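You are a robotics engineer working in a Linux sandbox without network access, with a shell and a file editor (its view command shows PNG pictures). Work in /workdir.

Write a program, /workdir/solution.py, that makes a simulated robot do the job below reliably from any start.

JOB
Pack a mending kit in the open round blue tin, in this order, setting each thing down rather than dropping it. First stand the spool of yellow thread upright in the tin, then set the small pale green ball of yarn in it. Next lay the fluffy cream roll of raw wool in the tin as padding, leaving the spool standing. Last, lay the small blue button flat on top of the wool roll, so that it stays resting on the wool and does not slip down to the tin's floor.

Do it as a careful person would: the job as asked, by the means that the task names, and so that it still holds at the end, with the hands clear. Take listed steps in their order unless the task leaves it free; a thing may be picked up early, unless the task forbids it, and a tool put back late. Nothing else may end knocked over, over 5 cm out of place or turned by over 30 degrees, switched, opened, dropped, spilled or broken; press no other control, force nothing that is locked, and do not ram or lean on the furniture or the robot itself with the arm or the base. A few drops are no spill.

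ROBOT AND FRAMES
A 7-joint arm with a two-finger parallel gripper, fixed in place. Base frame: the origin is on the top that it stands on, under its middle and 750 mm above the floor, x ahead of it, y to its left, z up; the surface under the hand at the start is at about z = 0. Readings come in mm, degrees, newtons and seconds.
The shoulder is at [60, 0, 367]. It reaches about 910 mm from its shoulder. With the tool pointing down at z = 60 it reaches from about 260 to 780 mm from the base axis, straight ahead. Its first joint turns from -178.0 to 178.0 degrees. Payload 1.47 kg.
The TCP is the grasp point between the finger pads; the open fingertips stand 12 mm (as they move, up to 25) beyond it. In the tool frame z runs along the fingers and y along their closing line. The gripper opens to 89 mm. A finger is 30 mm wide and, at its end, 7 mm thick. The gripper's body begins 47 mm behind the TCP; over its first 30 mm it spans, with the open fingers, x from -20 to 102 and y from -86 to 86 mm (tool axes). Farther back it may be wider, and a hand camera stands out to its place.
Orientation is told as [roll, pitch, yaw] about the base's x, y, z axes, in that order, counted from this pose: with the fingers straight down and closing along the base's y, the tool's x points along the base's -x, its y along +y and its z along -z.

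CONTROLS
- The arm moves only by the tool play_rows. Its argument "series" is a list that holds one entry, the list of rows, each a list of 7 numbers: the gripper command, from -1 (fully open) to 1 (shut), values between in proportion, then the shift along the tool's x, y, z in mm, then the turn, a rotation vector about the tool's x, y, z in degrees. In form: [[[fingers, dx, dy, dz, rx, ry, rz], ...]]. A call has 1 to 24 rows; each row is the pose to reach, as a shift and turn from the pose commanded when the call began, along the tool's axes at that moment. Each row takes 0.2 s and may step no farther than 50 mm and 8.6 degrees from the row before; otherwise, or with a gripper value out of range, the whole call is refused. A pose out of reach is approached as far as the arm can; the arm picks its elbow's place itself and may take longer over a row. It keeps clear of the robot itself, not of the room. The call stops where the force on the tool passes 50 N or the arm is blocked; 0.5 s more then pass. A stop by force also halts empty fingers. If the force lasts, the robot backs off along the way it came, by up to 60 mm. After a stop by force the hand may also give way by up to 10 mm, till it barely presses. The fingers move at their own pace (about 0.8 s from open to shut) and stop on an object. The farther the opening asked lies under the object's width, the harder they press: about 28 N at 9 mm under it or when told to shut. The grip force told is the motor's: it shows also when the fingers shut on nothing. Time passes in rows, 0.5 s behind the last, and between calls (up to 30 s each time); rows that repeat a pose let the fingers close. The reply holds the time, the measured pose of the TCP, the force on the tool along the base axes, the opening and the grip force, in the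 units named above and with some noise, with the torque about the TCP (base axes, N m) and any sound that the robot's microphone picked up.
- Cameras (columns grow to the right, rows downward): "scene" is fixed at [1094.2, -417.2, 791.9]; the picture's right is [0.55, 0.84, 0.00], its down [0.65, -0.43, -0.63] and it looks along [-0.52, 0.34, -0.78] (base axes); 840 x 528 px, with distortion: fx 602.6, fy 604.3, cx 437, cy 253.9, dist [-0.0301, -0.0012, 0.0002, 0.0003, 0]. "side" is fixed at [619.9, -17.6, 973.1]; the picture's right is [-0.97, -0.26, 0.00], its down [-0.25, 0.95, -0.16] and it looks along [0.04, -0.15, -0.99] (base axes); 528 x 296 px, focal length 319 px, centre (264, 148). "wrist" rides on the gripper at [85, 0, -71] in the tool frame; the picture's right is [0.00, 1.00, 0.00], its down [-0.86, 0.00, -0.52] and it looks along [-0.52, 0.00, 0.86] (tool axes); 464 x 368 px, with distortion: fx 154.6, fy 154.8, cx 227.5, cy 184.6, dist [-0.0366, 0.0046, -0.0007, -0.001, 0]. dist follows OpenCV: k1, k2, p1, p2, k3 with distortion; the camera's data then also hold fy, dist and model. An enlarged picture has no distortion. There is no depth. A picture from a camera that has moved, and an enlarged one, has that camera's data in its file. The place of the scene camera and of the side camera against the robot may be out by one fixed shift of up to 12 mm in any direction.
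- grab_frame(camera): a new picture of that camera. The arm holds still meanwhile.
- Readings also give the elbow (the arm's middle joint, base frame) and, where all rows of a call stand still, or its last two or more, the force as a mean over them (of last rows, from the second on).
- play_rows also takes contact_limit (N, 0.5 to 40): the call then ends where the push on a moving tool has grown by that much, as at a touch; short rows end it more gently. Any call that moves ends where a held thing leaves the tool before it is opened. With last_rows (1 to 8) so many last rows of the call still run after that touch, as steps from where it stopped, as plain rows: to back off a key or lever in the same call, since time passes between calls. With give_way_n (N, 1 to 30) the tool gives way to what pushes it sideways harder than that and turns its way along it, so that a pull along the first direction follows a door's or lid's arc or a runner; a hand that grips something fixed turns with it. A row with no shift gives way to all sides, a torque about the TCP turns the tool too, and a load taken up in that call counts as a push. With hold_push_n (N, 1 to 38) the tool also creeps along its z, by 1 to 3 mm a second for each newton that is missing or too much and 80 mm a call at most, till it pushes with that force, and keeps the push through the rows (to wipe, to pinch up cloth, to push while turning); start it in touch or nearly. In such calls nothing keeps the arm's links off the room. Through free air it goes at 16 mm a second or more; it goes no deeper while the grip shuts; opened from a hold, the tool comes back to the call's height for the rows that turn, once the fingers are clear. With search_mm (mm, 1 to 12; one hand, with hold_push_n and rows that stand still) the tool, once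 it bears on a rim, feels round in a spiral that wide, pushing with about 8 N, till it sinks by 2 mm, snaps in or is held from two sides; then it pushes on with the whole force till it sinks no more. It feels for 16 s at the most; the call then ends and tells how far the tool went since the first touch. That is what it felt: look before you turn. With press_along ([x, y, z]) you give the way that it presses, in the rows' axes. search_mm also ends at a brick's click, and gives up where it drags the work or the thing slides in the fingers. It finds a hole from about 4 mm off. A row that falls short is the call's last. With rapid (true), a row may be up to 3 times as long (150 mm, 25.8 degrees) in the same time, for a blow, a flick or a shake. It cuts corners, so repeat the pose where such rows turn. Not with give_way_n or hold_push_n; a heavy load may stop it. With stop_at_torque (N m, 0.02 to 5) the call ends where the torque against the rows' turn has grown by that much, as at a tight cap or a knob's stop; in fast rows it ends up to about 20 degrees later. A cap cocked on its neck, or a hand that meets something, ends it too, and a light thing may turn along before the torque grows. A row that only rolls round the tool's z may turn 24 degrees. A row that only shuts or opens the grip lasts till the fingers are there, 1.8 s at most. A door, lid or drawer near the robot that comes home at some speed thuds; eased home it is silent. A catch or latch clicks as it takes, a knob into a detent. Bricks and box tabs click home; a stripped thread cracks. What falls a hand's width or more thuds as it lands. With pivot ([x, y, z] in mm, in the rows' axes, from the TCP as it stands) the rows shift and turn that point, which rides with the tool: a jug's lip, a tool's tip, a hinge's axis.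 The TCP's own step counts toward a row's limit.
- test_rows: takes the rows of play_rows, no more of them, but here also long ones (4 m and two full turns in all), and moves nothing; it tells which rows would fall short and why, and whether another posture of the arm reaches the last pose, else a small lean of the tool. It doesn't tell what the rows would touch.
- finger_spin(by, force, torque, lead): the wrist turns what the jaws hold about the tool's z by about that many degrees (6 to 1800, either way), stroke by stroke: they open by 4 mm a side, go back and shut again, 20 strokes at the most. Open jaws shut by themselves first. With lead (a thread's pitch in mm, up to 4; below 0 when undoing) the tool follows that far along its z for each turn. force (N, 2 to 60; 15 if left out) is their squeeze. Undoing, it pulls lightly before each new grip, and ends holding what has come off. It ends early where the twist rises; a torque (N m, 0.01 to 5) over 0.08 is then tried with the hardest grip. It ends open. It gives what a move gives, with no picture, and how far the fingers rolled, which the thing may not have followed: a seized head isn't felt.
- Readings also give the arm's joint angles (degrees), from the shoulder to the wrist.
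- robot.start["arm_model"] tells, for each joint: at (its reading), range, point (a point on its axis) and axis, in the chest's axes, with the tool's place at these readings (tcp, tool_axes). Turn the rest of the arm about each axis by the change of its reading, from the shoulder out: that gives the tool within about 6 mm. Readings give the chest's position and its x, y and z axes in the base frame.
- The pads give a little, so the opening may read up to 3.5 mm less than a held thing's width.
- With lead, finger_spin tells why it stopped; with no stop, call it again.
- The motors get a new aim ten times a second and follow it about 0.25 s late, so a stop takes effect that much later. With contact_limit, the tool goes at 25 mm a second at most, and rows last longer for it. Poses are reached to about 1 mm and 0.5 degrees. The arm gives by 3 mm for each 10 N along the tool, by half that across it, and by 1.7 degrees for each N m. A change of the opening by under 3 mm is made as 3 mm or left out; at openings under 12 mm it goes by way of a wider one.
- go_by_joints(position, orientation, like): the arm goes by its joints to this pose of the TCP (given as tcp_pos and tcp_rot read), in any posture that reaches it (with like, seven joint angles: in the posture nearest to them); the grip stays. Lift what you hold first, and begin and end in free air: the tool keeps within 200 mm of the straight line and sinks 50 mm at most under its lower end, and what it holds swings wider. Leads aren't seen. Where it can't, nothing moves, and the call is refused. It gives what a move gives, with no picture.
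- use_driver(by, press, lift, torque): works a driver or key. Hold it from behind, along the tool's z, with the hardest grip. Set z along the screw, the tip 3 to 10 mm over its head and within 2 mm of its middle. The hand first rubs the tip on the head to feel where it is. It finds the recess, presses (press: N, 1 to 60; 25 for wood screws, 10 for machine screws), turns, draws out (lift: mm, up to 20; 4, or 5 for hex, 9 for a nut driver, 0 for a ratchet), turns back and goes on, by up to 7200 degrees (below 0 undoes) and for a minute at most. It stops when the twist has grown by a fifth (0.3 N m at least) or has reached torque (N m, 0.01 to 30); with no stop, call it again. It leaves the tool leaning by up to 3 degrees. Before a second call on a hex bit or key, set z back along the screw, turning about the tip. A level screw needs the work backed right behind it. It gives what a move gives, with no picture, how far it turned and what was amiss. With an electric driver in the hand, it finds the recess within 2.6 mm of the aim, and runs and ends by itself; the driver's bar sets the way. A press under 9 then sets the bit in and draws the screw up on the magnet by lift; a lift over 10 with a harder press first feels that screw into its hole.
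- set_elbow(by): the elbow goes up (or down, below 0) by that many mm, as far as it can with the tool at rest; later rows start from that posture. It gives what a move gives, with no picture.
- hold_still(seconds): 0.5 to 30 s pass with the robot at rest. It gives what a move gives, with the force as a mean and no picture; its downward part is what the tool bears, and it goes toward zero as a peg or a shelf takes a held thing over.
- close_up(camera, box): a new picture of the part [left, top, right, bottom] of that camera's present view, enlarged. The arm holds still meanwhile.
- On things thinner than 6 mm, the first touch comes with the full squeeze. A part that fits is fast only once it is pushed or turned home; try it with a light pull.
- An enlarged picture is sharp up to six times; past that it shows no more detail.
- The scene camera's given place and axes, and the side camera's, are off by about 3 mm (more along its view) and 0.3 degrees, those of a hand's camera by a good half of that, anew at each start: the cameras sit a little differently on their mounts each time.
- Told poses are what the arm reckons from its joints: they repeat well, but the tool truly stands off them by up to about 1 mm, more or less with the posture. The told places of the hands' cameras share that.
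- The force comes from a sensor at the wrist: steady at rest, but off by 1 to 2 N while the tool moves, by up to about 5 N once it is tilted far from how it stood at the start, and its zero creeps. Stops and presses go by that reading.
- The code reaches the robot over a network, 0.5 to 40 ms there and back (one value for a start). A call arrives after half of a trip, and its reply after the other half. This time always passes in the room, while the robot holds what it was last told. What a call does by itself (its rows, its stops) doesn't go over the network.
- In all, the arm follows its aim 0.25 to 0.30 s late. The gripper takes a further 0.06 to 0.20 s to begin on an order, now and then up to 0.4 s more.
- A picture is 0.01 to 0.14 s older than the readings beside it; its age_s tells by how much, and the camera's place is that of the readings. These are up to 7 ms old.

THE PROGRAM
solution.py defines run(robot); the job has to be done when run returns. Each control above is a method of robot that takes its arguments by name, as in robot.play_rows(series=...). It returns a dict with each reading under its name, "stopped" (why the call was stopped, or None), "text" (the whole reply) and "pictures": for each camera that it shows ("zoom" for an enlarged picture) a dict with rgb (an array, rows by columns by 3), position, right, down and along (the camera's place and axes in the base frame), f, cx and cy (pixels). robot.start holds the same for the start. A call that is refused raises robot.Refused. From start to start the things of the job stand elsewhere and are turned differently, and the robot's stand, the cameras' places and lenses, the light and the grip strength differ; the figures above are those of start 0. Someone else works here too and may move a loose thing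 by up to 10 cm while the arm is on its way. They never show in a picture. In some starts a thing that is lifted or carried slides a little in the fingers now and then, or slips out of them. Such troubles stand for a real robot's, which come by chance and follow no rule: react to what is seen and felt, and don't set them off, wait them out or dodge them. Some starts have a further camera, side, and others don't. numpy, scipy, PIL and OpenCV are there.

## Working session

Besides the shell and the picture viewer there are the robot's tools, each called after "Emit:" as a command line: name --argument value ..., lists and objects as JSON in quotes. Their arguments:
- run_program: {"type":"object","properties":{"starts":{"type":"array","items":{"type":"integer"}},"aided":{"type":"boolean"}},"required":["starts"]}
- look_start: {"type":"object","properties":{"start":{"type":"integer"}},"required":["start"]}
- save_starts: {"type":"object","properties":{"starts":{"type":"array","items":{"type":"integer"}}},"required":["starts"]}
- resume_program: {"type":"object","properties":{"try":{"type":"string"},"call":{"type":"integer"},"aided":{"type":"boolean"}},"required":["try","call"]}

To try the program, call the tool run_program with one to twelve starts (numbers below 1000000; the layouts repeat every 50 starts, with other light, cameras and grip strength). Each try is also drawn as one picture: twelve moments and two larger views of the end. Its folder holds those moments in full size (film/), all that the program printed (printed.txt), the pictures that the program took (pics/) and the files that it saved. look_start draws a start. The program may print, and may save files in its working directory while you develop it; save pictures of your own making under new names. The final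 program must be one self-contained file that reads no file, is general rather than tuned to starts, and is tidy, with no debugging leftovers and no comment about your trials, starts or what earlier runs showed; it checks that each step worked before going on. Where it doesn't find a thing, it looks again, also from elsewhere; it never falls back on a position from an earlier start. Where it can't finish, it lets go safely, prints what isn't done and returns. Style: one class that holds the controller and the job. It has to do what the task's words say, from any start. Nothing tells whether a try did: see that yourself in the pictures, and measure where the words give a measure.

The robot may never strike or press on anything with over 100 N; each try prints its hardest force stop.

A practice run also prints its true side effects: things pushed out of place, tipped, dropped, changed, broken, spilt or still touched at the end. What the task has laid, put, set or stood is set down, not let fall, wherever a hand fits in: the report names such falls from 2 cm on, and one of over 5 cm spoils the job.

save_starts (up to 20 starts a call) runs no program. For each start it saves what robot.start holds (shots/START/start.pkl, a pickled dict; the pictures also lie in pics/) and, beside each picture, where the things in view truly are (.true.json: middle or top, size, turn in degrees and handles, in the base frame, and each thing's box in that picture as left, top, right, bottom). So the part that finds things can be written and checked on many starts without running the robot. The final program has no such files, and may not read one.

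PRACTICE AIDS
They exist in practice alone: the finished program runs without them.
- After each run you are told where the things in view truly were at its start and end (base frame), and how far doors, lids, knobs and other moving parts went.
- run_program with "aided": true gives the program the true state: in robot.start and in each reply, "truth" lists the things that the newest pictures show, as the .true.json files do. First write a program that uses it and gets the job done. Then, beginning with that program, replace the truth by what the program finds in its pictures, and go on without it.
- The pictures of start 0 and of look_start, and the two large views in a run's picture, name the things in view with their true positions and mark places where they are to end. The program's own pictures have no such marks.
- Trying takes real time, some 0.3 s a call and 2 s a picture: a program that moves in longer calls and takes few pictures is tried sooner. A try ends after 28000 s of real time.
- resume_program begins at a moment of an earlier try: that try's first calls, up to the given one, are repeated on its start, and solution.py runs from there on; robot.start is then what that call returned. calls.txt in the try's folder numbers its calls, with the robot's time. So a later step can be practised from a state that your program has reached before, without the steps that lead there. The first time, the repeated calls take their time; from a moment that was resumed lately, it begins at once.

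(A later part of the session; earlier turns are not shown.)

View /workdir/runs/050_start47/film.png

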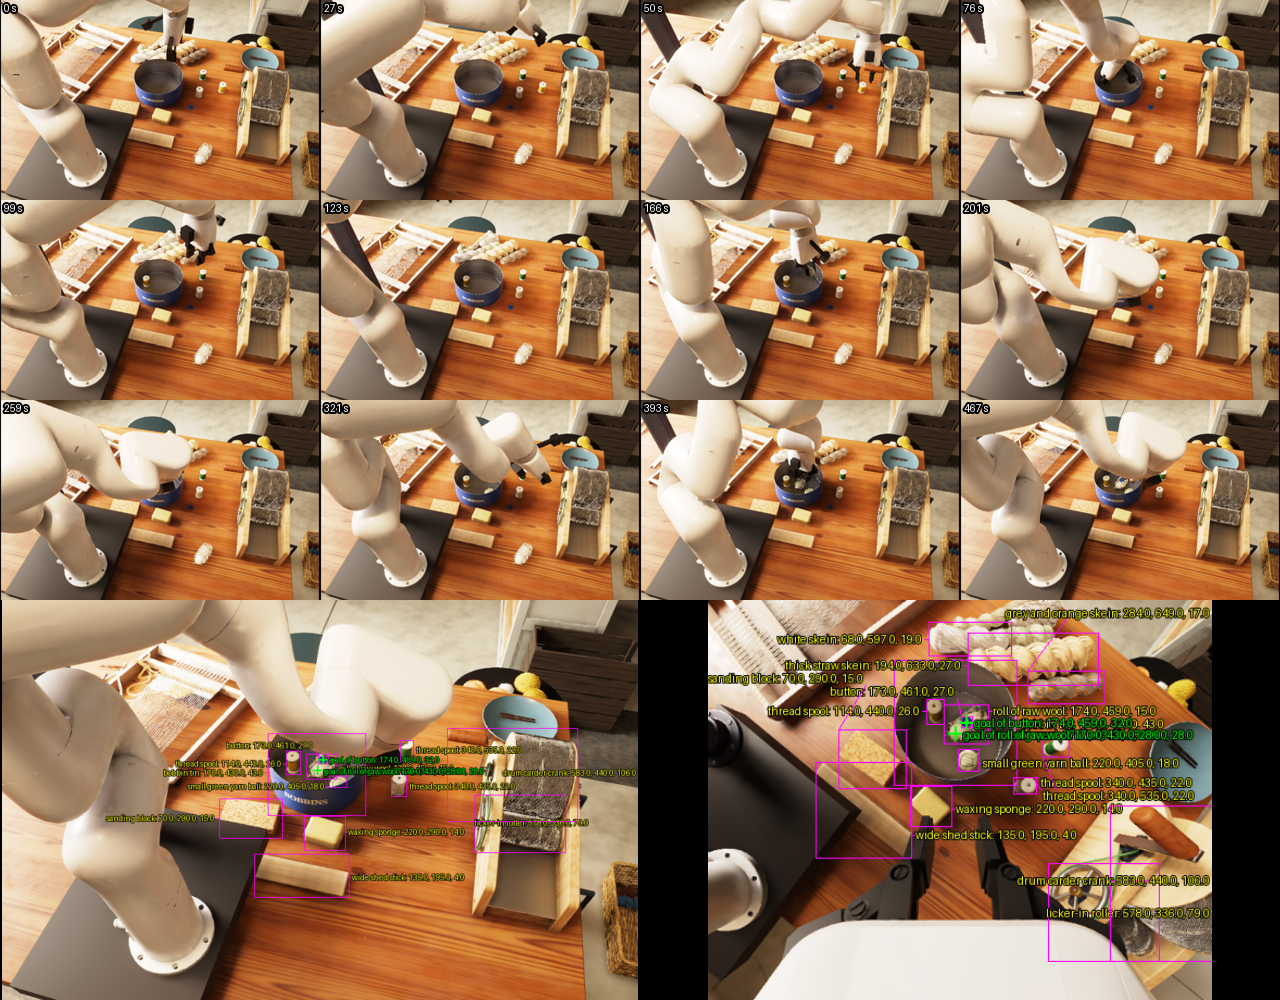

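Emit:
run_program --starts '[197,247,297,347,397,447,208,236,210,258,286,260]' --aided true

```text
start 197: the program ran to its end; ended at 449 s after 242 calls; force stops 0; side effects: none; picture: runs/051_start197/film.png
truly, at the start (base frame, mm): thread spool middle [429.0, 483.0, 22.0], turned 66.0 degrees; bobbin tin middle [170.0, 430.0, 43.0], turned 0.0 degrees; small green yarn ball middle [22.0, 649.0, 14.0]; roll of raw wool middle [396.0, 168.0, 11.0], turned -112.0 degrees; button middle [317.0, 368.0, 2.0], turned -102.0 degrees; white skein middle [68.0, 597.0, 19.0]; thick straw skein middle [194.0, 633.0, 27.0]; thin cream skein middle [87.0, 699.0, 13.0]; small red skein middle [163.0, 639.0, 8.0]; pale green skein middle [160.0, 687.0, 16.0]; warp thread middle [-172.0, 425.0, 23.0]; warp thread middle [-177.0, 426.0, 23.0]; warp thread middle [-183.0, 428.0, 23.0]; warp thread middle [-187.0, 429.0, 23.0]; warp thread middle [-193.0, 430.0, 23.0]; speckled white skein middle [151.0, 731.0, 21.0]
truly, at the end (base frame, mm): thread spool middle [113.0, 442.0, 26.0], turned -49.0 degrees; bobbin tin middle [170.0, 430.0, 43.0], turned 0.0 degrees; small green yarn ball middle [222.0, 406.0, 18.0]; roll of raw wool middle [176.0, 459.0, 15.0], turned -120.0 degrees; button middle [179.0, 463.0, 27.0], turned -138.0 degrees; waxing sponge middle [220.0, 290.0, 14.0]; thread spool middle [340.0, 435.0, 22.0], turned 0.0 degrees; wide shed stick middle [135.0, 195.0, 4.0], turned 0.0 degrees; sanding block middle [70.0, 290.0, 15.0], turned 4.0 degrees; thread spool middle [340.0, 535.0, 22.0], turned 80.0 degrees; licker-in roller middle [578.0, 336.0, 79.0], turned to 0.0 degrees (shut 0.0, open 360.0); drum carder crank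 middle [583.0, 440.0, 106.0], turned to 0.0 degrees (shut 0.0, open 360.0); thick straw skein middle [194.0, 633.0, 27.0]; grey and orange skein middle [284.0, 649.0, 17.0]; white skein middle [68.0, 597.0, 19.0]; small red skein middle [163.0, 639.0, 8.0]
truly, parts that move: licker-in roller turns from 0 (shut) to 360 (open) degrees: 0 at the start, 0 to 0 on the way, 0 at the end; drum carder crank turns from 0 (shut) to 360 (open) degrees: 0 at the start, 0 to 0 on the way, 0 at the end

start 247: the program ran to its end; ended at 509 s after 268 calls; force stops 0; side effects: none; picture: runs/051_start247/film.png
truly, at the start (base frame, mm): thread spool middle [429.0, 483.0, 22.0], turned 66.0 degrees; bobbin tin middle [170.0, 430.0, 43.0], turned 0.0 degrees; small green yarn ball middle [22.0, 649.0, 14.0]; roll of raw wool middle [396.0, 168.0, 11.0], turned -112.0 degrees; button middle [317.0, 368.0, 2.0], turned -102.0 degrees; waxing sponge middle [220.0, 290.0, 14.0]; sanding block middle [70.0, 290.0, 15.0], turned 4.0 degrees; thread spool middle [340.0, 435.0, 22.0], turned 0.0 degrees; thread spool middle [340.0, 535.0, 22.0], turned 80.0 degrees; wide shed stick middle [135.0, 195.0, 4.0], turned 0.0 degrees; white skein middle [68.0, 597.0, 19.0]; thick straw skein middle [194.0, 633.0, 27.0]; small red skein middle [163.0, 639.0, 8.0]; grey and orange skein middle [284.0, 649.0, 17.0]; pale green skein middle [160.0, 687.0, 16.0]; thin cream skein middle [87.0, 699.0, 13.0]
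truly, at the end (base frame, mm): thread spool middle [114.0, 438.0, 26.0], turned -49.0 degrees; bobbin tin middle [170.0, 430.0, 43.0], turned 0.0 degrees; small green yarn ball middle [221.0, 418.0, 18.0]; roll of raw wool middle [175.0, 457.0, 15.0], turned -105.0 degrees; button middle [175.0, 459.0, 27.0], turned -44.0 degrees; waxing sponge middle [220.0, 290.0, 14.0]; thread spool middle [340.0, 435.0, 22.0], turned 0.0 degrees; wide shed stick middle [135.0, 195.0, 4.0], turned 0.0 degrees; sanding block middle [70.0, 290.0, 15.0], turned 4.0 degrees; thread spool middle [340.0, 535.0, 22.0], turned 80.0 degrees; licker-in roller middle [578.0, 336.0, 79.0], turned to 0.0 degrees (shut 0.0, open 360.0); drum carder crank middle [583.0, 440.0, 106.0], turned to 0.0 degrees (shut 0.0, open 360.0); thick straw skein middle [194.0, 633.0, 27.0]; grey and orange skein middle [284.0, 649.0, 17.0]; white skein middle [68.0, 597.0, 19.0]; small red skein middle [163.0, 639.0, 8.0]
truly, parts that move: licker-in roller turns from 0 (shut) to 360 (open) degrees: 0 at the start, 0 to 0 on the way, 0 at the end; drum carder crank turns from 0 (shut) to 360 (open) degrees: 0 at the start, 0 to 0 on the way, 0 at the end

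start 297: the program ran to its end; ended at 802 s after 463 calls; force stops 0; side effects: none; picture: runs/051_start297/film.png
truly, at the start (base frame, mm): thread spool middle [429.0, 483.0, 22.0], turned 66.0 degrees; bobbin tin middle [170.0, 430.0, 43.0], turned 0.0 degrees; small green yarn ball middle [22.0, 649.0, 14.0]; roll of raw wool middle [396.0, 168.0, 11.0], turned -112.0 degrees; button middle [317.0, 368.0, 2.0], turned -102.0 degrees; white skein middle [68.0, 597.0, 19.0]; sanding block middle [70.0, 290.0, 15.0], turned 4.0 degrees; warp thread middle [-172.0, 425.0, 23.0]; warp thread middle [-177.0, 426.0, 23.0]; warp thread middle [-183.0, 428.0, 23.0]; warp thread middle [-187.0, 429.0, 23.0]; warp thread middle [-193.0, 430.0, 23.0]; warp thread middle [-198.0, 432.0, 23.0]; warp thread middle [-204.0, 433.0, 23.0]; warp thread middle [-208.0, 434.0, 23.0]; warp thread middle [-214.0, 436.0, 23.0]
truly, at the end (base frame, mm): thread spool middle [112.0, 441.0, 26.0], turned -41.0 degrees; bobbin tin middle [170.0, 430.0, 43.0], turned 0.0 degrees; small green yarn ball middle [218.0, 410.0, 18.0]; roll of raw wool middle [174.0, 458.0, 15.0], turned -104.0 degrees; button middle [172.0, 462.0, 27.0], turned -44.0 degrees; waxing sponge middle [220.0, 290.0, 14.0]; thread spool middle [340.0, 435.0, 22.0], turned 0.0 degrees; wide shed stick middle [135.0, 195.0, 4.0], turned 0.0 degrees; sanding block middle [70.0, 290.0, 15.0], turned 4.0 degrees; thread spool middle [340.0, 535.0, 22.0], turned 80.0 degrees; licker-in roller middle [578.0, 336.0, 79.0], turned to 0.0 degrees (shut 0.0, open 360.0); drum carder crank middle [583.0, 440.0, 106.0], turned to 0.0 degrees (shut 0.0, open 360.0); thick straw skein middle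 [194.0, 633.0, 27.0]; grey and orange skein middle [284.0, 649.0, 17.0]; white skein middle [68.0, 597.0, 19.0]; small red skein middle [163.0, 639.0, 8.0]
truly, parts that move: licker-in roller turns from 0 (shut) to 360 (open) degrees: 0 at the start, 0 to 0 on the way, 0 at the end; drum carder crank turns from 0 (shut) to 360 (open) degrees: 0 at the start, 0 to 0 on the way, 0 at the end

start 347: the program ran to its end; ended at 556 s after 319 calls; force stops 0; side effects: none; picture: runs/051_start347/film.png
truly, at the start (base frame, mm): thread spool middle [429.0, 483.0, 22.0], turned 66.0 degrees; bobbin tin middle [170.0, 430.0, 43.0], turned 0.0 degrees; small green yarn ball middle [22.0, 649.0, 14.0]; roll of raw wool middle [396.0, 168.0, 11.0], turned -112.0 degrees; button middle [317.0, 368.0, 2.0], turned -102.0 degrees; warp thread middle [-172.0, 425.0, 23.0]; warp thread middle [-177.0, 426.0, 23.0]; warp thread middle [-183.0, 428.0, 23.0]; warp thread middle [-187.0, 429.0, 23.0]; warp thread middle [-193.0, 430.0, 23.0]; warp thread middle [-198.0, 432.0, 23.0]; warp thread middle [-204.0, 433.0, 23.0]; warp thread middle [-208.0, 434.0, 23.0]; warp thread middle [-214.0, 436.0, 23.0]; warp thread middle [-219.0, 437.0, 23.0]; warp thread middle [-225.0, 435.0, 23.0]
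truly, at the end (base frame, mm): thread spool middle [114.0, 441.0, 26.0], turned -48.0 degrees; bobbin tin middle [170.0, 430.0, 43.0], turned 0.0 degrees; small green yarn ball middle [221.0, 408.0, 18.0]; roll of raw wool middle [175.0, 459.0, 15.0], turned -105.0 degrees; button middle [176.0, 459.0, 27.0], turned -35.0 degrees; waxing sponge middle [220.0, 290.0, 14.0]; thread spool middle [340.0, 435.0, 22.0], turned 0.0 degrees; wide shed stick middle [135.0, 195.0, 4.0], turned 0.0 degrees; sanding block middle [70.0, 290.0, 15.0], turned 4.0 degrees; thread spool middle [340.0, 535.0, 22.0], turned 80.0 degrees; licker-in roller middle [578.0, 336.0, 79.0], turned to 0.0 degrees (shut 0.0, open 360.0); drum carder crank middle [583.0, 440.0, 106.0], turned to 0.0 degrees (shut 0.0, open 360.0); thick straw skein middle [194.0, 633.0, 27.0]; grey and orange skein middle [284.0, 649.0, 17.0]; white skein middle [68.0, 597.0, 19.0]; small red skein middle [163.0, 639.0, 8.0]
truly, parts that move: licker-in roller turns from 0 (shut) to 360 (open) degrees: 0 at the start, 0 to 0 on the way, 0 at the end; drum carder crank turns from 0 (shut) to 360 (open) degrees: 0 at the start, 0 to 0 on the way, 0 at the end

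start 397: the program ran to its end; ended at 634 s after 363 calls; force stops 0; side effects: none; picture: runs/051_start397/film.png
truly, at the start (base frame, mm): thread spool middle [429.0, 483.0, 22.0], turned 66.0 degrees; bobbin tin middle [170.0, 430.0, 43.0], turned 0.0 degrees; small green yarn ball middle [22.0, 649.0, 14.0]; roll of raw wool middle [396.0, 168.0, 11.0], turned -112.0 degrees; button middle [317.0, 368.0, 2.0], turned -102.0 degrees; licker-in roller middle [578.0, 336.0, 79.0], turned to 0.0 degrees (shut 0.0, open 360.0); drum carder crank middle [583.0, 440.0, 106.0], turned to 0.0 degrees (shut 0.0, open 360.0); thread spool middle [340.0, 435.0, 22.0], turned 0.0 degrees; waxing sponge middle [220.0, 290.0, 14.0]; thread spool middle [340.0, 535.0, 22.0], turned 80.0 degrees; wide shed stick middle [135.0, 195.0, 4.0], turned 0.0 degrees
truly, at the end (base frame, mm): thread spool middle [112.0, 464.0, 26.0], turned -165.0 degrees; bobbin tin middle [170.0, 430.0, 43.0], turned 0.0 degrees; small green yarn ball middle [218.0, 410.0, 18.0]; roll of raw wool middle [184.0, 459.0, 15.0], turned -119.0 degrees; button middle [183.0, 463.0, 27.0], turned -67.0 degrees; waxing sponge middle [220.0, 290.0, 14.0]; thread spool middle [340.0, 435.0, 22.0], turned 0.0 degrees; wide shed stick middle [135.0, 195.0, 4.0], turned 0.0 degrees; sanding block middle [70.0, 290.0, 15.0], turned 4.0 degrees; thread spool middle [340.0, 535.0, 22.0], turned 80.0 degrees; licker-in roller middle [578.0, 336.0, 79.0], turned to 0.0 degrees (shut 0.0, open 360.0); drum carder crank middle [583.0, 440.0, 106.0], turned to 0.0 degrees (shut 0.0, open 360.0); thick straw skein middle [194.0, 633.0, 27.0]; grey and orange skein middle [284.0, 649.0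, 17.0]; white skein middle [68.0, 597.0, 19.0]; small red skein middle [163.0, 639.0, 8.0]
truly, parts that move: licker-in roller turns from 0 (shut) to 360 (open) degrees: 0 at the start, 0 to 0 on the way, 0 at the end; drum carder crank turns from 0 (shut) to 360 (open) degrees: 0 at the start, 0 to 0 on the way, 0 at the end

start 447: the program ran to its end; ended at 628 s after 360 calls; force stops 0; side effects: none; picture: runs/051_start447/film.png
truly, at the start (base frame, mm): thread spool middle [429.0, 483.0, 22.0], turned 66.0 degrees; bobbin tin middle [170.0, 430.0, 43.0], turned 0.0 degrees; small green yarn ball middle [22.0, 649.0, 14.0]; roll of raw wool middle [396.0, 168.0, 11.0], turned -112.0 degrees; button middle [317.0, 368.0, 2.0], turned -102.0 degrees; waxing sponge middle [220.0, 290.0, 14.0]; thread spool middle [340.0, 435.0, 22.0], turned 0.0 degrees; wide shed stick middle [135.0, 195.0, 4.0], turned 0.0 degrees; licker-in roller middle [578.0, 336.0, 79.0], turned to 0.0 degrees (shut 0.0, open 360.0); sanding block middle [70.0, 290.0, 15.0], turned 4.0 degrees; thread spool middle [340.0, 535.0, 22.0], turned 80.0 degrees; drum carder crank middle [583.0, 440.0, 106.0], turned to 0.0 degrees (shut 0.0, open 360.0); thick straw skein middle [194.0, 633.0, 27.0]; grey and orange skein middle [284.0, 649.0, 17.0]
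truly, at the end (base frame, mm): thread spool middle [113.0, 439.0, 26.0], turned -125.0 degrees; bobbin tin middle [170.0, 430.0, 43.0], turned 0.0 degrees; small green yarn ball middle [218.0, 409.0, 18.0]; roll of raw wool middle [174.0, 458.0, 15.0], turned -104.0 degrees; button middle [173.0, 460.0, 27.0], turned -42.0 degrees; waxing sponge middle [220.0, 290.0, 14.0]; thread spool middle [340.0, 435.0, 22.0], turned 0.0 degrees; wide shed stick middle [135.0, 195.0, 4.0], turned 0.0 degrees; sanding block middle [70.0, 290.0, 15.0], turned 4.0 degrees; thread spool middle [340.0, 535.0, 22.0], turned 80.0 degrees; licker-in roller middle [578.0, 336.0, 79.0], turned to 0.0 degrees (shut 0.0, open 360.0); drum carder crank middle [583.0, 440.0, 106.0], turned to 0.0 degrees (shut 0.0, open 360.0); thick straw skein middle [194.0, 633.0, 27.0]; grey and orange skein middle [284.0, 649.0, 17.0]; white skein middle [68.0, 597.0, 19.0]; small red skein middle [163.0, 639.0, 8.0]
truly, parts that move: licker-in roller turns from 0 (shut) to 360 (open) degrees: 0 at the start, 0 to 0 on the way, 0 at the end; drum carder crank turns from 0 (shut) to 360 (open) degrees: 0 at the start, 0 to 0 on the way, 0 at the end

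start 208: the program ran to its end; ended at 355 s after 187 calls; force stops 0; side effects: none; picture: runs/051_start208/film.png
truly, at the start (base frame, mm): thread spool middle [657.0, 457.0, 22.0], turned 156.0 degrees; bobbin tin middle [420.0, 430.0, 43.0], turned 0.0 degrees; small green yarn ball middle [272.0, 649.0, 14.0]; roll of raw wool middle [654.0, 172.0, 11.0], turned -96.0 degrees; button middle [417.0, 251.0, 2.0], turned 54.0 degrees; sanding block middle [320.0, 290.0, 15.0], turned 4.0 degrees; warp thread middle [78.0, 425.0, 23.0]; warp thread middle [73.0, 426.0, 23.0]; warp thread middle [67.0, 428.0, 23.0]; warp thread middle [63.0, 429.0, 23.0]; warp thread middle [57.0, 430.0, 23.0]; warp thread middle [52.0, 432.0, 23.0]; warp thread middle [46.0, 433.0, 23.0]; warp thread middle [42.0, 434.0, 23.0]; warp thread middle [36.0, 436.0, 23.0]; warp thread middle [31.0, 437.0, 23.0]
truly, at the end (base frame, mm): thread spool middle [372.0, 463.0, 26.0], turned -42.0 degrees; bobbin tin middle [420.0, 430.0, 43.0], turned 0.0 degrees; small green yarn ball middle [457.0, 390.0, 18.0]; roll of raw wool middle [447.0, 444.0, 15.0], turned -130.0 degrees; button middle [450.0, 447.0, 27.0], turned 63.0 degrees; sanding block middle [320.0, 290.0, 15.0], turned 4.0 degrees; waxing sponge middle [470.0, 290.0, 14.0]; wide shed stick middle [385.0, 195.0, 4.0], turned 0.0 degrees; warp thread middle [78.0, 425.0, 23.0]; warp thread middle [73.0, 426.0, 23.0]; warp thread middle [67.0, 428.0, 23.0]; warp thread middle [63.0, 429.0, 23.0]; white skein middle [318.0, 597.0, 19.0]; warp thread middle [57.0, 430.0, 23.0]; thread spool middle [590.0, 435.0, 22.0], turned 0.0 degrees; warp thread middle [52.0, 432.0, 23.0]
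truly, parts that move: licker-in roller turns from 0 (shut) to 360 (open) degrees: 0 at the start, 0 to 0 on the way, 0 at the end; drum carder crank turns from 0 (shut) to 360 (open) degrees: 0 at the start, 0 to 0 on the way, 0 at the end

start 236: the program ran to its end; ended at 423 s after 210 calls; force stops 0; side effects: none; picture: runs/051_start236/film.png
truly, at the start (base frame, mm): thread spool middle [678.0, 460.0, 22.0], turned 7.0 degrees; bobbin tin middle [420.0, 430.0, 43.0], turned 0.0 degrees; small green yarn ball middle [272.0, 649.0, 14.0]; roll of raw wool middle [678.0, 393.0, 11.0], turned 30.0 degrees; button middle [413.0, 288.0, 2.0], turned -167.0 degrees; wide shed stick middle [385.0, 195.0, 4.0], turned 0.0 degrees; waxing sponge middle [470.0, 290.0, 14.0]; sanding block middle [320.0, 290.0, 15.0], turned 4.0 degrees; thread spool middle [590.0, 435.0, 22.0], turned 0.0 degrees
truly, at the end (base frame, mm): thread spool middle [360.0, 464.0, 26.0], turned -176.0 degrees; bobbin tin middle [420.0, 430.0, 43.0], turned 0.0 degrees; small green yarn ball middle [455.0, 390.0, 18.0]; roll of raw wool middle [446.0, 457.0, 15.0], turned 59.0 degrees; button middle [448.0, 458.0, 27.0], turned -46.0 degrees; sanding block middle [320.0, 290.0, 15.0], turned 4.0 degrees; wide shed stick middle [385.0, 195.0, 4.0], turned 0.0 degrees; waxing sponge middle [476.0, 286.0, 14.0]; warp thread middle [78.0, 425.0, 23.0]; warp thread middle [73.0, 426.0, 23.0]; warp thread middle [67.0, 428.0, 23.0]; warp thread middle [63.0, 429.0, 23.0]; white skein middle [318.0, 597.0, 19.0]; warp thread middle [57.0, 430.0, 23.0]; warp thread middle [52.0, 432.0, 23.0]; thread spool middle [590.0, 435.0, 22.0], turned 0.0 degrees
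truly, parts that move: licker-in roller turns from 0 (shut) to 360 (open) degrees: 0 at the start, 0 to 0 on the way, 0 at the end; drum carder crank turns from 0 (shut) to 360 (open) degrees: 0 at the start, 0 to 0 on the way, 0 at the end

start 210: the program ran to its end; ended at 432 s after 220 calls; force stops 0; side effects: none; picture: runs/051_start210/film.png
truly, at the start (base frame, mm): thread spool middle [722.0, 472.0, 22.0], turned 63.0 degrees; bobbin tin middle [470.0, 430.0, 43.0], turned 0.0 degrees; small green yarn ball middle [322.0, 649.0, 14.0]; roll of raw wool middle [657.0, 319.0, 11.0], turned 20.0 degrees; button middle [457.0, 298.0, 2.0], turned 140.0 degrees; warp thread middle [128.0, 425.0, 23.0]; warp thread middle [123.0, 426.0, 23.0]; warp thread middle [117.0, 428.0, 23.0]; warp thread middle [113.0, 429.0, 23.0]; warp thread middle [107.0, 430.0, 23.0]; warp thread middle [102.0, 432.0, 23.0]; warp thread middle [96.0, 433.0, 23.0]; warp thread middle [92.0, 434.0, 23.0]; warp thread middle [86.0, 436.0, 23.0]; warp thread middle [81.0, 437.0, 23.0]; warp thread middle [75.0, 435.0, 23.0]
truly, at the end (base frame, mm): thread spool middle [427.0, 479.0, 26.0], turned -156.0 degrees; bobbin tin middle [470.0, 430.0, 43.0], turned 0.0 degrees; small green yarn ball middle [504.0, 386.0, 18.0]; roll of raw wool middle [497.0, 444.0, 15.0], turned 47.0 degrees; button middle [498.0, 443.0, 27.0], turned 98.0 degrees; sanding block middle [370.0, 290.0, 15.0], turned 4.0 degrees; wide shed stick middle [435.0, 195.0, 4.0], turned 0.0 degrees; waxing sponge middle [520.0, 290.0, 14.0]; warp thread middle [128.0, 425.0, 23.0]; warp thread middle [123.0, 426.0, 23.0]; warp thread middle [117.0, 428.0, 23.0]; warp thread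 middle [113.0, 429.0, 23.0]; warp thread middle [107.0, 430.0, 23.0]; warp thread middle [102.0, 432.0, 23.0]; white skein middle [368.0, 597.0, 19.0]; warp thread middle [96.0, 433.0, 23.0]
truly, parts that move: licker-in roller turns from 0 (shut) to 360 (open) degrees: 0 at the start, 0 to 0 on the way, 0 at the end; drum carder crank turns from 0 (shut) to 360 (open) degrees: 0 at the start, 0 to 0 on the way, 0 at the end

start 258: the program ran to its end; ended at 394 s after 215 calls; force stops 0; side effects: none; picture: runs/051_start258/film.png
truly, at the start (base frame, mm): thread spool middle [657.0, 457.0, 22.0], turned 156.0 degrees; bobbin tin middle [420.0, 430.0, 43.0], turned 0.0 degrees; small green yarn ball middle [272.0, 649.0, 14.0]; roll of raw wool middle [654.0, 172.0, 11.0], turned -96.0 degrees; button middle [417.0, 251.0, 2.0], turned 54.0 degrees; wide shed stick middle [385.0, 195.0, 4.0], turned 0.0 degrees; sanding block middle [320.0, 290.0, 15.0], turned 4.0 degrees; waxing sponge middle [470.0, 290.0, 14.0]
truly, at the end (base frame, mm): thread spool middle [372.0, 463.0, 26.0], turned -42.0 degrees; bobbin tin middle [420.0, 430.0, 43.0], turned 0.0 degrees; small green yarn ball middle [456.0, 388.0, 18.0]; roll of raw wool middle [445.0, 445.0, 15.0], turned -130.0 degrees; button middle [446.0, 447.0, 27.0], turned 68.0 degrees; sanding block middle [320.0, 290.0, 15.0], turned 4.0 degrees; wide shed stick middle [385.0, 195.0, 4.0], turned 0.0 degrees; waxing sponge middle [470.0, 290.0, 14.0]; warp thread middle [78.0, 425.0, 23.0]; warp thread middle [73.0, 426.0, 23.0]; warp thread middle [67.0, 428.0, 23.0]; warp thread middle [63.0, 429.0, 23.0]; white skein middle [318.0, 597.0, 19.0]; warp thread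 middle [57.0, 430.0, 23.0]; warp thread middle [52.0, 432.0, 23.0]; thread spool middle [590.0, 435.0, 22.0], turned 0.0 degrees
truly, parts that move: licker-in roller turns from 0 (shut) to 360 (open) degrees: 0 at the start, 0 to 0 on the way, 0 at the end; drum carder crank turns from 0 (shut) to 360 (open) degrees: 0 at the start, 0 to 0 on the way, 0 at the end

start 286: the program ran to its end; ended at 397 s after 195 calls; force stops 0; side effects: none; picture: runs/051_start286/film.png
truly, at the start (base frame, mm): thread spool middle [678.0, 460.0, 22.0], turned 7.0 degrees; bobbin tin middle [420.0, 430.0, 43.0], turned 0.0 degrees; small green yarn ball middle [272.0, 649.0, 14.0]; roll of raw wool middle [678.0, 393.0, 11.0], turned 30.0 degrees; button middle [413.0, 288.0, 2.0], turned -167.0 degrees; warp thread middle [78.0, 425.0, 23.0]; warp thread middle [73.0, 426.0, 23.0]; warp thread middle [67.0, 428.0, 23.0]; warp thread middle [63.0, 429.0, 23.0]; warp thread middle [57.0, 430.0, 23.0]; sanding block middle [320.0, 290.0, 15.0], turned 4.0 degrees; warp thread middle [52.0, 432.0, 23.0]; warp thread middle [46.0, 433.0, 23.0]; warp thread middle [42.0, 434.0, 23.0]; white skein middle [318.0, 597.0, 19.0]; warp thread middle [36.0, 436.0, 23.0]
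truly, at the end (base frame, mm): thread spool middle [349.0, 428.0, 26.0], turned -153.0 degrees; bobbin tin middle [420.0, 430.0, 43.0], turned 0.0 degrees; small green yarn ball middle [456.0, 389.0, 18.0]; roll of raw wool middle [434.0, 458.0, 15.0], turned 80.0 degrees; button middle [435.0, 456.0, 27.0], turned 147.0 degrees; sanding block middle [320.0, 290.0, 15.0], turned 4.0 degrees; wide shed stick middle [385.0, 195.0, 4.0], turned 0.0 degrees; waxing sponge middle [470.0, 290.0, 14.0]; warp thread middle [78.0, 425.0, 23.0]; warp thread middle [73.0, 426.0, 23.0]; warp thread middle [67.0, 428.0, 23.0]; warp thread middle [63.0, 429.0, 23.0]; white skein middle [318.0, 597.0, 19.0]; warp thread middle [57.0, 430.0, 23.0]; warp thread middle [52.0, 432.0, 23.0]; thread spool middle [590.0, 435.0, 22.0], turned 0.0 degrees
truly, parts that move: licker-in roller turns from 0 (shut) to 360 (open) degrees: 0 at the start, 0 to 0 on the way, 0 at the end; drum carder crank turns from 0 (shut) to 360 (open) degrees: 0 at the start, 0 to 0 on the way, 0 at the end

start 260: the program ran to its end; ended at 446 s after 231 calls; force stops 0; side effects: none; picture: runs/051_start260/film.png
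truly, at the start (base frame, mm): thread spool middle [722.0, 472.0, 22.0], turned 63.0 degrees; bobbin tin middle [470.0, 430.0, 43.0], turned 0.0 degrees; small green yarn ball middle [322.0, 649.0, 14.0]; roll of raw wool middle [657.0, 319.0, 11.0], turned 20.0 degrees; button middle [457.0, 298.0, 2.0], turned 140.0 degrees; wide shed stick middle [435.0, 195.0, 4.0], turned 0.0 degrees; sanding block middle [370.0, 290.0, 15.0], turned 4.0 degrees; waxing sponge middle [520.0, 290.0, 14.0]; thread spool middle [640.0, 435.0, 22.0], turned 0.0 degrees
truly, at the end (base frame, mm): thread spool middle [428.0, 466.0, 26.0], turned 174.0 degrees; bobbin tin middle [470.0, 430.0, 43.0], turned 0.0 degrees; small green yarn ball middle [503.0, 397.0, 18.0]; roll of raw wool middle [496.0, 456.0, 15.0], turned 46.0 degrees; button middle [496.0, 454.0, 27.0], turned 127.0 degrees; sanding block middle [370.0, 290.0, 15.0], turned 4.0 degrees; wide shed stick middle [435.0, 195.0, 4.0], turned 0.0 degrees; waxing sponge middle [522.0, 289.0, 14.0]; warp thread middle [128.0, 425.0, 23.0]; warp thread middle [123.0, 426.0, 23.0]; warp thread middle [117.0, 428.0, 23.0]; warp thread middle [113.0, 429.0, 23.0]; warp thread middle [107.0, 430.0, 23.0]; warp thread middle [102.0, 432.0, 23.0]; white skein middle [368.0, 597.0, 19.0]; warp thread middle [96.0, 433.0, 23.0]
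truly, parts that move: licker-in roller turns from 0 (shut) to 360 (open) degrees: 0 at the start, 0 to 0 on the way, 0 at the end; drum carder crank turns from 0 (shut) to 360 (open) degrees: 0 at the start, 0 to 0 on the way, 0 at the end
```

```bash
cd /workdir && for s in 197 247 297 347 397 447; do echo "== $s"; grep -v "^[0-9.]*   " runs/051_start$s/log.txt | grep -v "touch\|PUT.*True\|PICK.*True" | cut -c1-150; done; for s in 236 286 210 260; do echo "== $s"; grep -v "^[0-9.]*   " runs/051_start$s/log.txt | grep -A12 "INSPECT.*wool'\]" | cut -c1-170; done
```

```text
== 197
30.2 way spool yaw-out 48 lean 23 gap 44 cost 2.6 total 2.6 least 15.2 spare 37 [427.1 487.4  43.5] lift 40 back 0 cpu 6.5 [3375, 1979]
59.6 way spool yaw-out -97 lean 23 gap 38 cost 0.7 total 0.7 least 8.2 spare 176 [117.2 439.   47.5] lift 40 back 0 cpu 2.0 [3375, 1979]
106.2 INSPECT ['spool']
124.1 way ball yaw-out -136 lean 12 gap 52 cost 1.0 total 9.9 least 1.7 spare 25 [ 20.5 653.1  30.5] lift 40 back 0 cpu 7.3 [9099, 88]
156.4 way ball yaw-out -98 lean 12 gap 47 cost 0.3 total 0.6 least 7.6 spare 182 [217.2 408.3  34.5] lift 40 back 0 cpu 2.4 [9099, 88]
192.1 INSPECT ['spool', 'ball']
265.3 STOP [-102.6, 429.5, 245.2] [-0.3, -0.8, 0.2] stopped in row 4: the arm was blocked (arm near the robot's 
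266.1 STOP [-104.3, 430.1, 244.6] [-0.5, -0.8, 0.0] stopped in row 2: the arm was blocked (arm near the robot's 
325.4 way wool yaw-out 41 lean 8 gap 59 cost 0.5 total 2.0 least 5.9 spare 93 [395.9 168.6  27.8] lift 40 back 0 cpu 0.8 [4132, 1095]
346.1 way wool yaw-out -15 lean 8 gap 49 cost 2.8 total 2.9 least 8.9 spare 179 [174.2 459.4  31.8] lift 40 back 0 cpu 9.7 [4132, 1095]
385.1 INSPECT ['spool', 'ball', 'wool']
398.2 way button yaw-out 40 lean 0 gap 34 cost 0.2 total 0.2 least 8.8 spare 185 [318.3 367.2  25. ] lift 40 back 0 cpu 0.8 [5656, 1403]
420.8 way button yaw-out -16 lean 0 gap 32 cost 0.3 total 0.3 least 16.2 spare 206 [177.8 461.4  50. ] lift 40 back 0 cpu 0.2 [5110, 1403]
448.5 INSPECT ['spool', 'ball', 'wool', 'button']
== 247
29.7 way spool yaw-out 48 lean 23 gap 44 cost 2.6 total 2.6 least 16.2 spare 37 [429.2 485.9  43.5] lift 40 back 0 cpu 5.1 [3474, 1816]
58.0 way spool yaw-out -97 lean 23 gap 38 cost 0.7 total 0.7 least 8.2 spare 175 [117.9 437.8  47.5] lift 40 back 0 cpu 2.0 [3474, 1816]
104.7 INSPECT ['spool']
120.1 way ball yaw-out 40 lean 6 gap 45 cost 2.0 total 8.6 least 2.7 spare 85 [ 25.2 649.   29.3] lift 40 back 0 cpu 6.0 [7622, 55]
147.1 way ball yaw-out -84 lean 6 gap 47 cost 3.0 total 3.4 least 7.6 spare 180 [219.4 418.3  33.3] lift 40 back 0 cpu 3.5 [7622, 55]
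184.9 INSPECT ['spool', 'ball']
374.1 way wool yaw-out 41 lean 0 gap 59 cost 0.2 total 0.2 least 20.0 spare 116 [397.3 170.7  26. ] lift 40 back 0 cpu 1.0 [3169, 1191]
395.6 way wool yaw-out -0 lean 0 gap 49 cost 1.7 total 1.7 least 10.2 spare 209 [176.2 460.3  30. ] lift 40 back 0 cpu 14.2 [3169, 1191]
438.9 INSPECT ['spool', 'ball', 'wool']
451.7 way button yaw-out -40 lean 0 gap 34 cost 0.2 total 0.2 least 16.0 spare 185 [317.7 367.7  25. ] lift 40 back 0 cpu 0.7 [4364, 1387]
476.8 way button yaw-out -2 lean 0 gap 32 cost 0.2 total 0.2 least 15.4 spare 204 [175.7 459.3  50. ] lift 40 back 0 cpu 0.1 [3818, 1387]
508.5 INSPECT ['spool', 'ball', 'wool', 'button']
== 297
30.1 way spool yaw-out 40 lean 23 gap 44 cost 2.5 total 2.7 least 16.0 spare 26 [431.2 488.   43.5] lift 40 back 35 cpu 6.6 [3441, 2046]
59.0 way spool yaw-out -97 lean 23 gap 38 cost 0.6 total 0.7 least 8.2 spare 176 [117.1 438.4  47.5] lift 40 back 0 cpu 1.6 [3441, 2046]
81.2 INSPECT []
81.2 way spool yaw-out -97 lean 23 gap 38 cost 0.6 total 0.7 least 8.2 spare 177 [117.7 439.3  47.5] lift 40 back 0 cpu 2.4 [3438, 2042]
115.5 INSPECT ['spool']
131.6 way ball yaw-out 40 lean 32 gap 52 cost 2.3 total 6.5 least 4.0 spare 141 [ 27.7 648.7  32. ] lift 40 back 0 cpu 5.1 [7605, 64]
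155.9 MOVED ball [22.0, 649.0, 14.0] [25.0, 651.0, 14.0] None tcp [27.9, 648.8, 32.8]
157.1 way ball yaw-out -99 lean 32 gap 47 cost 0.8 total 0.8 least 9.5 spare 216 [215.6 410.6  36. ] lift 40 back 0 cpu 1.8 [7605, 64]
199.8 INSPECT ['spool', 'ball']
481.9 way wool yaw-out 88 lean 43 gap 84 cost 13.6 total 219.2 least -12.9 spare 83 [539.3 317.6  33.6] lift 14 back 70 cpu 17.4 [3188, 2413]
481.9 PICK wool False gap 47.7 ([396.0, 168.0, 11.0], -112.0, 0)
673.2 way wool yaw-out 40 lean 0 gap 59 cost 0.2 total 0.2 least 20.0 spare 117 [396.3 173.5  26. ] lift 40 back 0 cpu 0.6 [3175, 1244]
694.2 way wool yaw-out -0 lean 0 gap 49 cost 1.7 total 1.7 least 10.9 spare 210 [175.7 462.   30. ] lift 40 back 0 cpu 11.6 [3175, 1244]
734.4 INSPECT ['spool', 'ball', 'wool']
747.7 way button yaw-out -40 lean 0 gap 34 cost 0.2 total 0.2 least 15.5 spare 186 [316.7 369.8  25. ] lift 40 back 0 cpu 0.8 [4262, 1352]
771.7 MOVED button [317.0, 368.0, 2.0] [316.0, 371.0, 2.0] 0 tcp [317.1, 370.1, 24.4]
772.8 way button yaw-out -2 lean 0 gap 32 cost 0.2 total 0.2 least 19.6 spare 205 [173.  461.4  50. ] lift 40 back 0 cpu 0.2 [3716, 1352]
801.4 INSPECT ['spool', 'ball', 'wool', 'button']
== 347
36.7 way spool yaw-out 48 lean 23 gap 44 cost 2.6 total 2.6 least 15.2 spare 36 [429.2 487.7  43.5] lift 40 back 0 cpu 5.6 [3457, 2252]
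65.4 way spool yaw-out -97 lean 23 gap 38 cost 0.7 total 0.7 least 8.2 spare 177 [118.4 439.6  47.5] lift 40 back 0 cpu 2.0 [3457, 2252]
101.3 INSPECT ['spool']
116.7 way ball yaw-out 40 lean 32 gap 45 cost 4.1 total 7.7 least 4.4 spare 142 [ 26.8 647.8  32. ] lift 40 back 0 cpu 5.9 [8040, 58]
143.0 way ball yaw-out -99 lean 32 gap 47 cost 0.8 total 0.8 least 9.6 spare 216 [216.3 410.2  36. ] lift 40 back 0 cpu 1.5 [8040, 58]
184.8 INSPECT ['spool', 'ball']
426.7 way wool yaw-out 41 lean 0 gap 59 cost 0.2 total 0.2 least 20.0 spare 117 [397.5 171.8  26. ] lift 40 back 0 cpu 0.7 [2924, 1170]
447.8 way wool yaw-out -0 lean 0 gap 49 cost 1.7 total 1.9 least 10.9 spare 210 [176.5 461.9  30. ] lift 40 back 0 cpu 14.1 [2924, 1170]
490.7 INSPECT ['spool', 'ball', 'wool']
503.0 way button yaw-out -48 lean 0 gap 34 cost 0.2 total 0.3 least 15.2 spare 185 [317.9 368.   25. ] lift 40 back 0 cpu 1.7 [4380, 1391]
528.7 way button yaw-out -2 lean 0 gap 32 cost 0.2 total 0.2 least 20.0 spare 205 [176.  460.8  50. ] lift 40 back 0 cpu 0.1 [3834, 1391]
556.2 INSPECT ['spool', 'ball', 'wool', 'button']
== 397
30.5 way spool yaw-out 48 lean 23 gap 44 cost 2.6 total 2.7 least 15.6 spare 36 [428.2 488.5  43.5] lift 40 back 35 cpu 6.5 [3581, 2159]
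51.9 MOVED spool [429.0, 483.0, 22.0] [400.0, 426.0, 22.0] 0 tcp [428.2, 489.0, 84.0]
58.4 PICK spool False gap 0.0 ([400.0, 426.0, 22.0], 67.0, 0)
82.1 way spool yaw-out 151 lean 28 gap 44 cost 5.2 total 5.4 least 10.0 spare 190 [390.1 423.1  47.6] lift 40 back 35 cpu 16.2 [3690, 2125]
124.3 way spool yaw-out -112 lean 28 gap 38 cost 4.3 total 5.4 least 6.9 spare 172 [121.4 459.1  51.6] lift 40 back 0 cpu 2.8 [3690, 2125]
175.4 INSPECT ['spool']
191.6 way ball yaw-out 48 lean 32 gap 52 cost 2.4 total 6.9 least 3.8 spare 129 [ 26.5 649.6  32. ] lift 40 back 0 cpu 5.5 [7896, 57]
218.4 way ball yaw-out -99 lean 32 gap 47 cost 0.9 total 0.9 least 9.5 spare 216 [214.7 410.9  36. ] lift 40 back 0 cpu 2.0 [7896, 57]
262.0 INSPECT ['spool', 'ball']
507.0 way wool yaw-out 40 lean 0 gap 59 cost 0.2 total 0.2 least 20.0 spare 117 [396.1 173.5  26. ] lift 40 back 0 cpu 0.7 [3083, 1175]
528.3 way wool yaw-out -14 lean 0 gap 49 cost 3.4 total 4.7 least 6.7 spare 213 [186.7 462.4  30. ] lift 40 back 0 cpu 9.1 [3083, 1175]
545.0 SLIDE wool [-4.4 -0.2 14.6] -> [-4.   0.1 15.4] tilt 5 0 gap 38.4 tcp [184.8 461.6 152.4]
546.6 SLIDE wool [-4.   0.1 15.4] -> [-4.5  0.4 15.2] tilt 0 5 gap 38.4 tcp [186.8 463.1  75.2]
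566.7 INSPECT ['spool', 'ball', 'wool']
580.2 way button yaw-out -32 lean 0 gap 34 cost 0.2 total 0.2 least 12.6 spare 186 [316.6 369.8  25. ] lift 40 back 0 cpu 0.8 [4658, 1412]
605.0 way button yaw-out -16 lean 0 gap 32 cost 0.1 total 0.1 least 14.6 spare 209 [183.1 463.1  50. ] lift 40 back 0 cpu 0.1 [4112, 1412]
633.3 INSPECT ['spool', 'ball', 'wool', 'button']
== 447
30.4 way spool yaw-out 40 lean 23 gap 44 cost 2.5 total 2.7 least 17.7 spare 26 [430.2 488.3  43.5] lift 40 back 35 cpu 7.4 [3446, 2527]
52.6 MOVED spool [429.0, 483.0, 22.0] [401.0, 404.0, 22.0] 0 tcp [430.2, 488.0, 83.2]
59.4 PICK spool False gap 0.0 ([401.0, 404.0, 22.0], 63.0, 0)
83.9 way spool yaw-out -56 lean 24 gap 44 cost 1.5 total 2.3 least 13.6 spare 220 [398.1 406.1  43.4] lift 40 back 70 cpu 7.0 [3397, 2288]
112.3 way spool yaw-out 83 lean 24 gap 38 cost 0.7 total 0.8 least 8.0 spare 176 [116.6 438.3  47.4] lift 40 back 0 cpu 1.1 [3397, 2288]
154.2 INSPECT ['spool']
170.8 way ball yaw-out 40 lean 32 gap 45 cost 4.1 total 7.5 least 4.5 spare 141 [ 26.3 648.7  32. ] lift 40 back 0 cpu 7.4 [7724, 55]
199.8 way ball yaw-out -99 lean 32 gap 47 cost 0.8 total 0.8 least 9.5 spare 215 [214.8 410.4  36. ] lift 40 back 0 cpu 1.6 [7724, 55]
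242.5 INSPECT ['spool', 'ball']
495.5 way wool yaw-out 40 lean 0 gap 59 cost 0.2 total 0.2 least 20.0 spare 117 [397.3 172.7  26. ] lift 40 back 0 cpu 0.9 [3109, 1199]
517.2 way wool yaw-out -0 lean 0 gap 49 cost 1.7 total 1.8 least 10.9 spare 210 [175.  461.9  30. ] lift 40 back 0 cpu 15.1 [3109, 1199]
561.3 INSPECT ['spool', 'ball', 'wool']
574.3 way button yaw-out -40 lean 0 gap 34 cost 0.2 total 0.2 least 17.1 spare 186 [317.1 369.2  25. ] lift 40 back 0 cpu 0.8 [4443, 1445]
599.6 way button yaw-out -1 lean 0 gap 32 cost 0.2 total 0.2 least 20.0 spare 205 [172.8 461.7  50. ] lift 40 back 0 cpu 0.2 [3897, 1445]
627.8 INSPECT ['spool', 'ball', 'wool', 'button']
== 236
288.2 INSPECT ['spool', 'ball', 'wool']
311.9 way button yaw-out 112 lean 24 gap 34 cost 1.7 total 6.2 least 3.9 spare 212 [410.1 289.   28.9] lift 40 back 0 cpu 12.2 [4705, 114]
340.4 STOP [411.0, 289.2, 44.0] [-0.1, 0.4, 0.4] stopped in row 11: the force on the tool changed by as much 
340.4 PICK button False gap 34.0 ([413.0, 288.0, 2.0], -167.0, 0)
357.9 way button yaw-out -105 lean 6 gap 30 cost 2.0 total 3.5 least 6.0 spare 187 [409.5 293.3  26.4] lift 40 back 0 cpu 10.1 [4538, 114]
389.9 touch 0.5
393.8 PICK button True gap 21.6 ([412.0, 288.0, 13.0], -167.0, 0)
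393.8 way button yaw-out 7 lean 6 gap 32 cost 0.6 total 0.6 least 16.6 spare 101 [443.2 453.4  51.4] lift 40 back 0 cpu 0.2 [3992, 114]
413.0 touch 0.2
416.6 PUT button True [446.3 458.1  25. ] ([448.0, 458.0, 27.0], -46.0, 0)
422.8 INSPECT ['spool', 'ball', 'wool', 'button']
== 286
304.7 INSPECT ['spool', 'ball', 'wool']
330.2 way button yaw-out 87 lean 12 gap 30 cost 2.1 total 6.4 least 3.9 spare 193 [409.9 293.3  27.5] lift 40 back 0 cpu 17.7 [5554, 101]
366.3 touch -0.3
370.1 PICK button True gap 22.0 ([415.0, 288.0, 12.0], -167.0, 0)
370.1 way button yaw-out 29 lean 12 gap 32 cost 0.3 total 0.3 least 19.5 spare 164 [435.5 462.3  52.5] lift 40 back 0 cpu 0.1 [5008, 101]
387.0 touch -0.1
390.5 PUT button True [434.5 456.1  25. ] ([435.0, 456.0, 27.0], 147.0, 0)
397.2 INSPECT ['spool', 'ball', 'wool', 'button']
== 210
304.7 INSPECT ['spool', 'ball', 'wool']
318.6 way button yaw-out 55 lean 6 gap 27 cost 4.4 total 9.7 least 3.4 spare 222 [457.7 303.9  26.4] lift 40 back 0 cpu 21.5 [5870, 58]
353.0 PICK button False gap 27.3 ([457.0, 298.0, 2.0], 140.0, 0)
368.3 way button yaw-out 55 lean 6 gap 27 cost 4.4 total 9.5 least 3.5 spare 222 [457.5 303.9  26.4] lift 40 back 0 cpu 16.2 [5814, 54]
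402.4 touch 0.2
406.1 PICK button True gap 21.7 ([457.0, 298.0, 12.0], 141.0, 0)
406.1 way button yaw-out 5 lean 6 gap 32 cost 0.3 total 0.3 least 16.6 spare 115 [500.7 447.5  51.4] lift 40 back 0 cpu 0.1 [5268, 54]
422.7 touch 0.4
426.0 PUT button True [497.  443.1  25. ] ([498.0, 443.0, 27.0], 98.0, 0)
432.0 INSPECT ['spool', 'ball', 'wool', 'button']
== 260
328.9 INSPECT ['spool', 'ball', 'wool']
341.9 way button yaw-out 55 lean 6 gap 27 cost 4.4 total 8.9 least 3.8 spare 222 [458.  303.5  26.4] lift 40 back 0 cpu 14.0 [5280, 65]
368.6 PICK button False gap 27.2 ([457.0, 298.0, 2.0], 140.0, 0)
383.4 way button yaw-out 32 lean 6 gap 30 cost 1.6 total 5.8 least 3.9 spare 217 [460.5 303.1  26.4] lift 40 back 0 cpu 14.2 [5052, 56]
415.2 touch 0.8
419.2 PICK button True gap 21.8 ([457.0, 298.0, 12.0], 146.0, 0)
419.2 way button yaw-out 3 lean 6 gap 32 cost 0.1 total 0.1 least 17.1 spare 108 [500.5 458.   51.4] lift 40 back 0 cpu 0.2 [4506, 56]
435.8 touch 0.6
439.2 PUT button True [496.7 453.6  25. ] ([496.0, 454.0, 27.0], 127.0, 0)
445.3 INSPECT ['spool', 'ball', 'wool', 'button']
```

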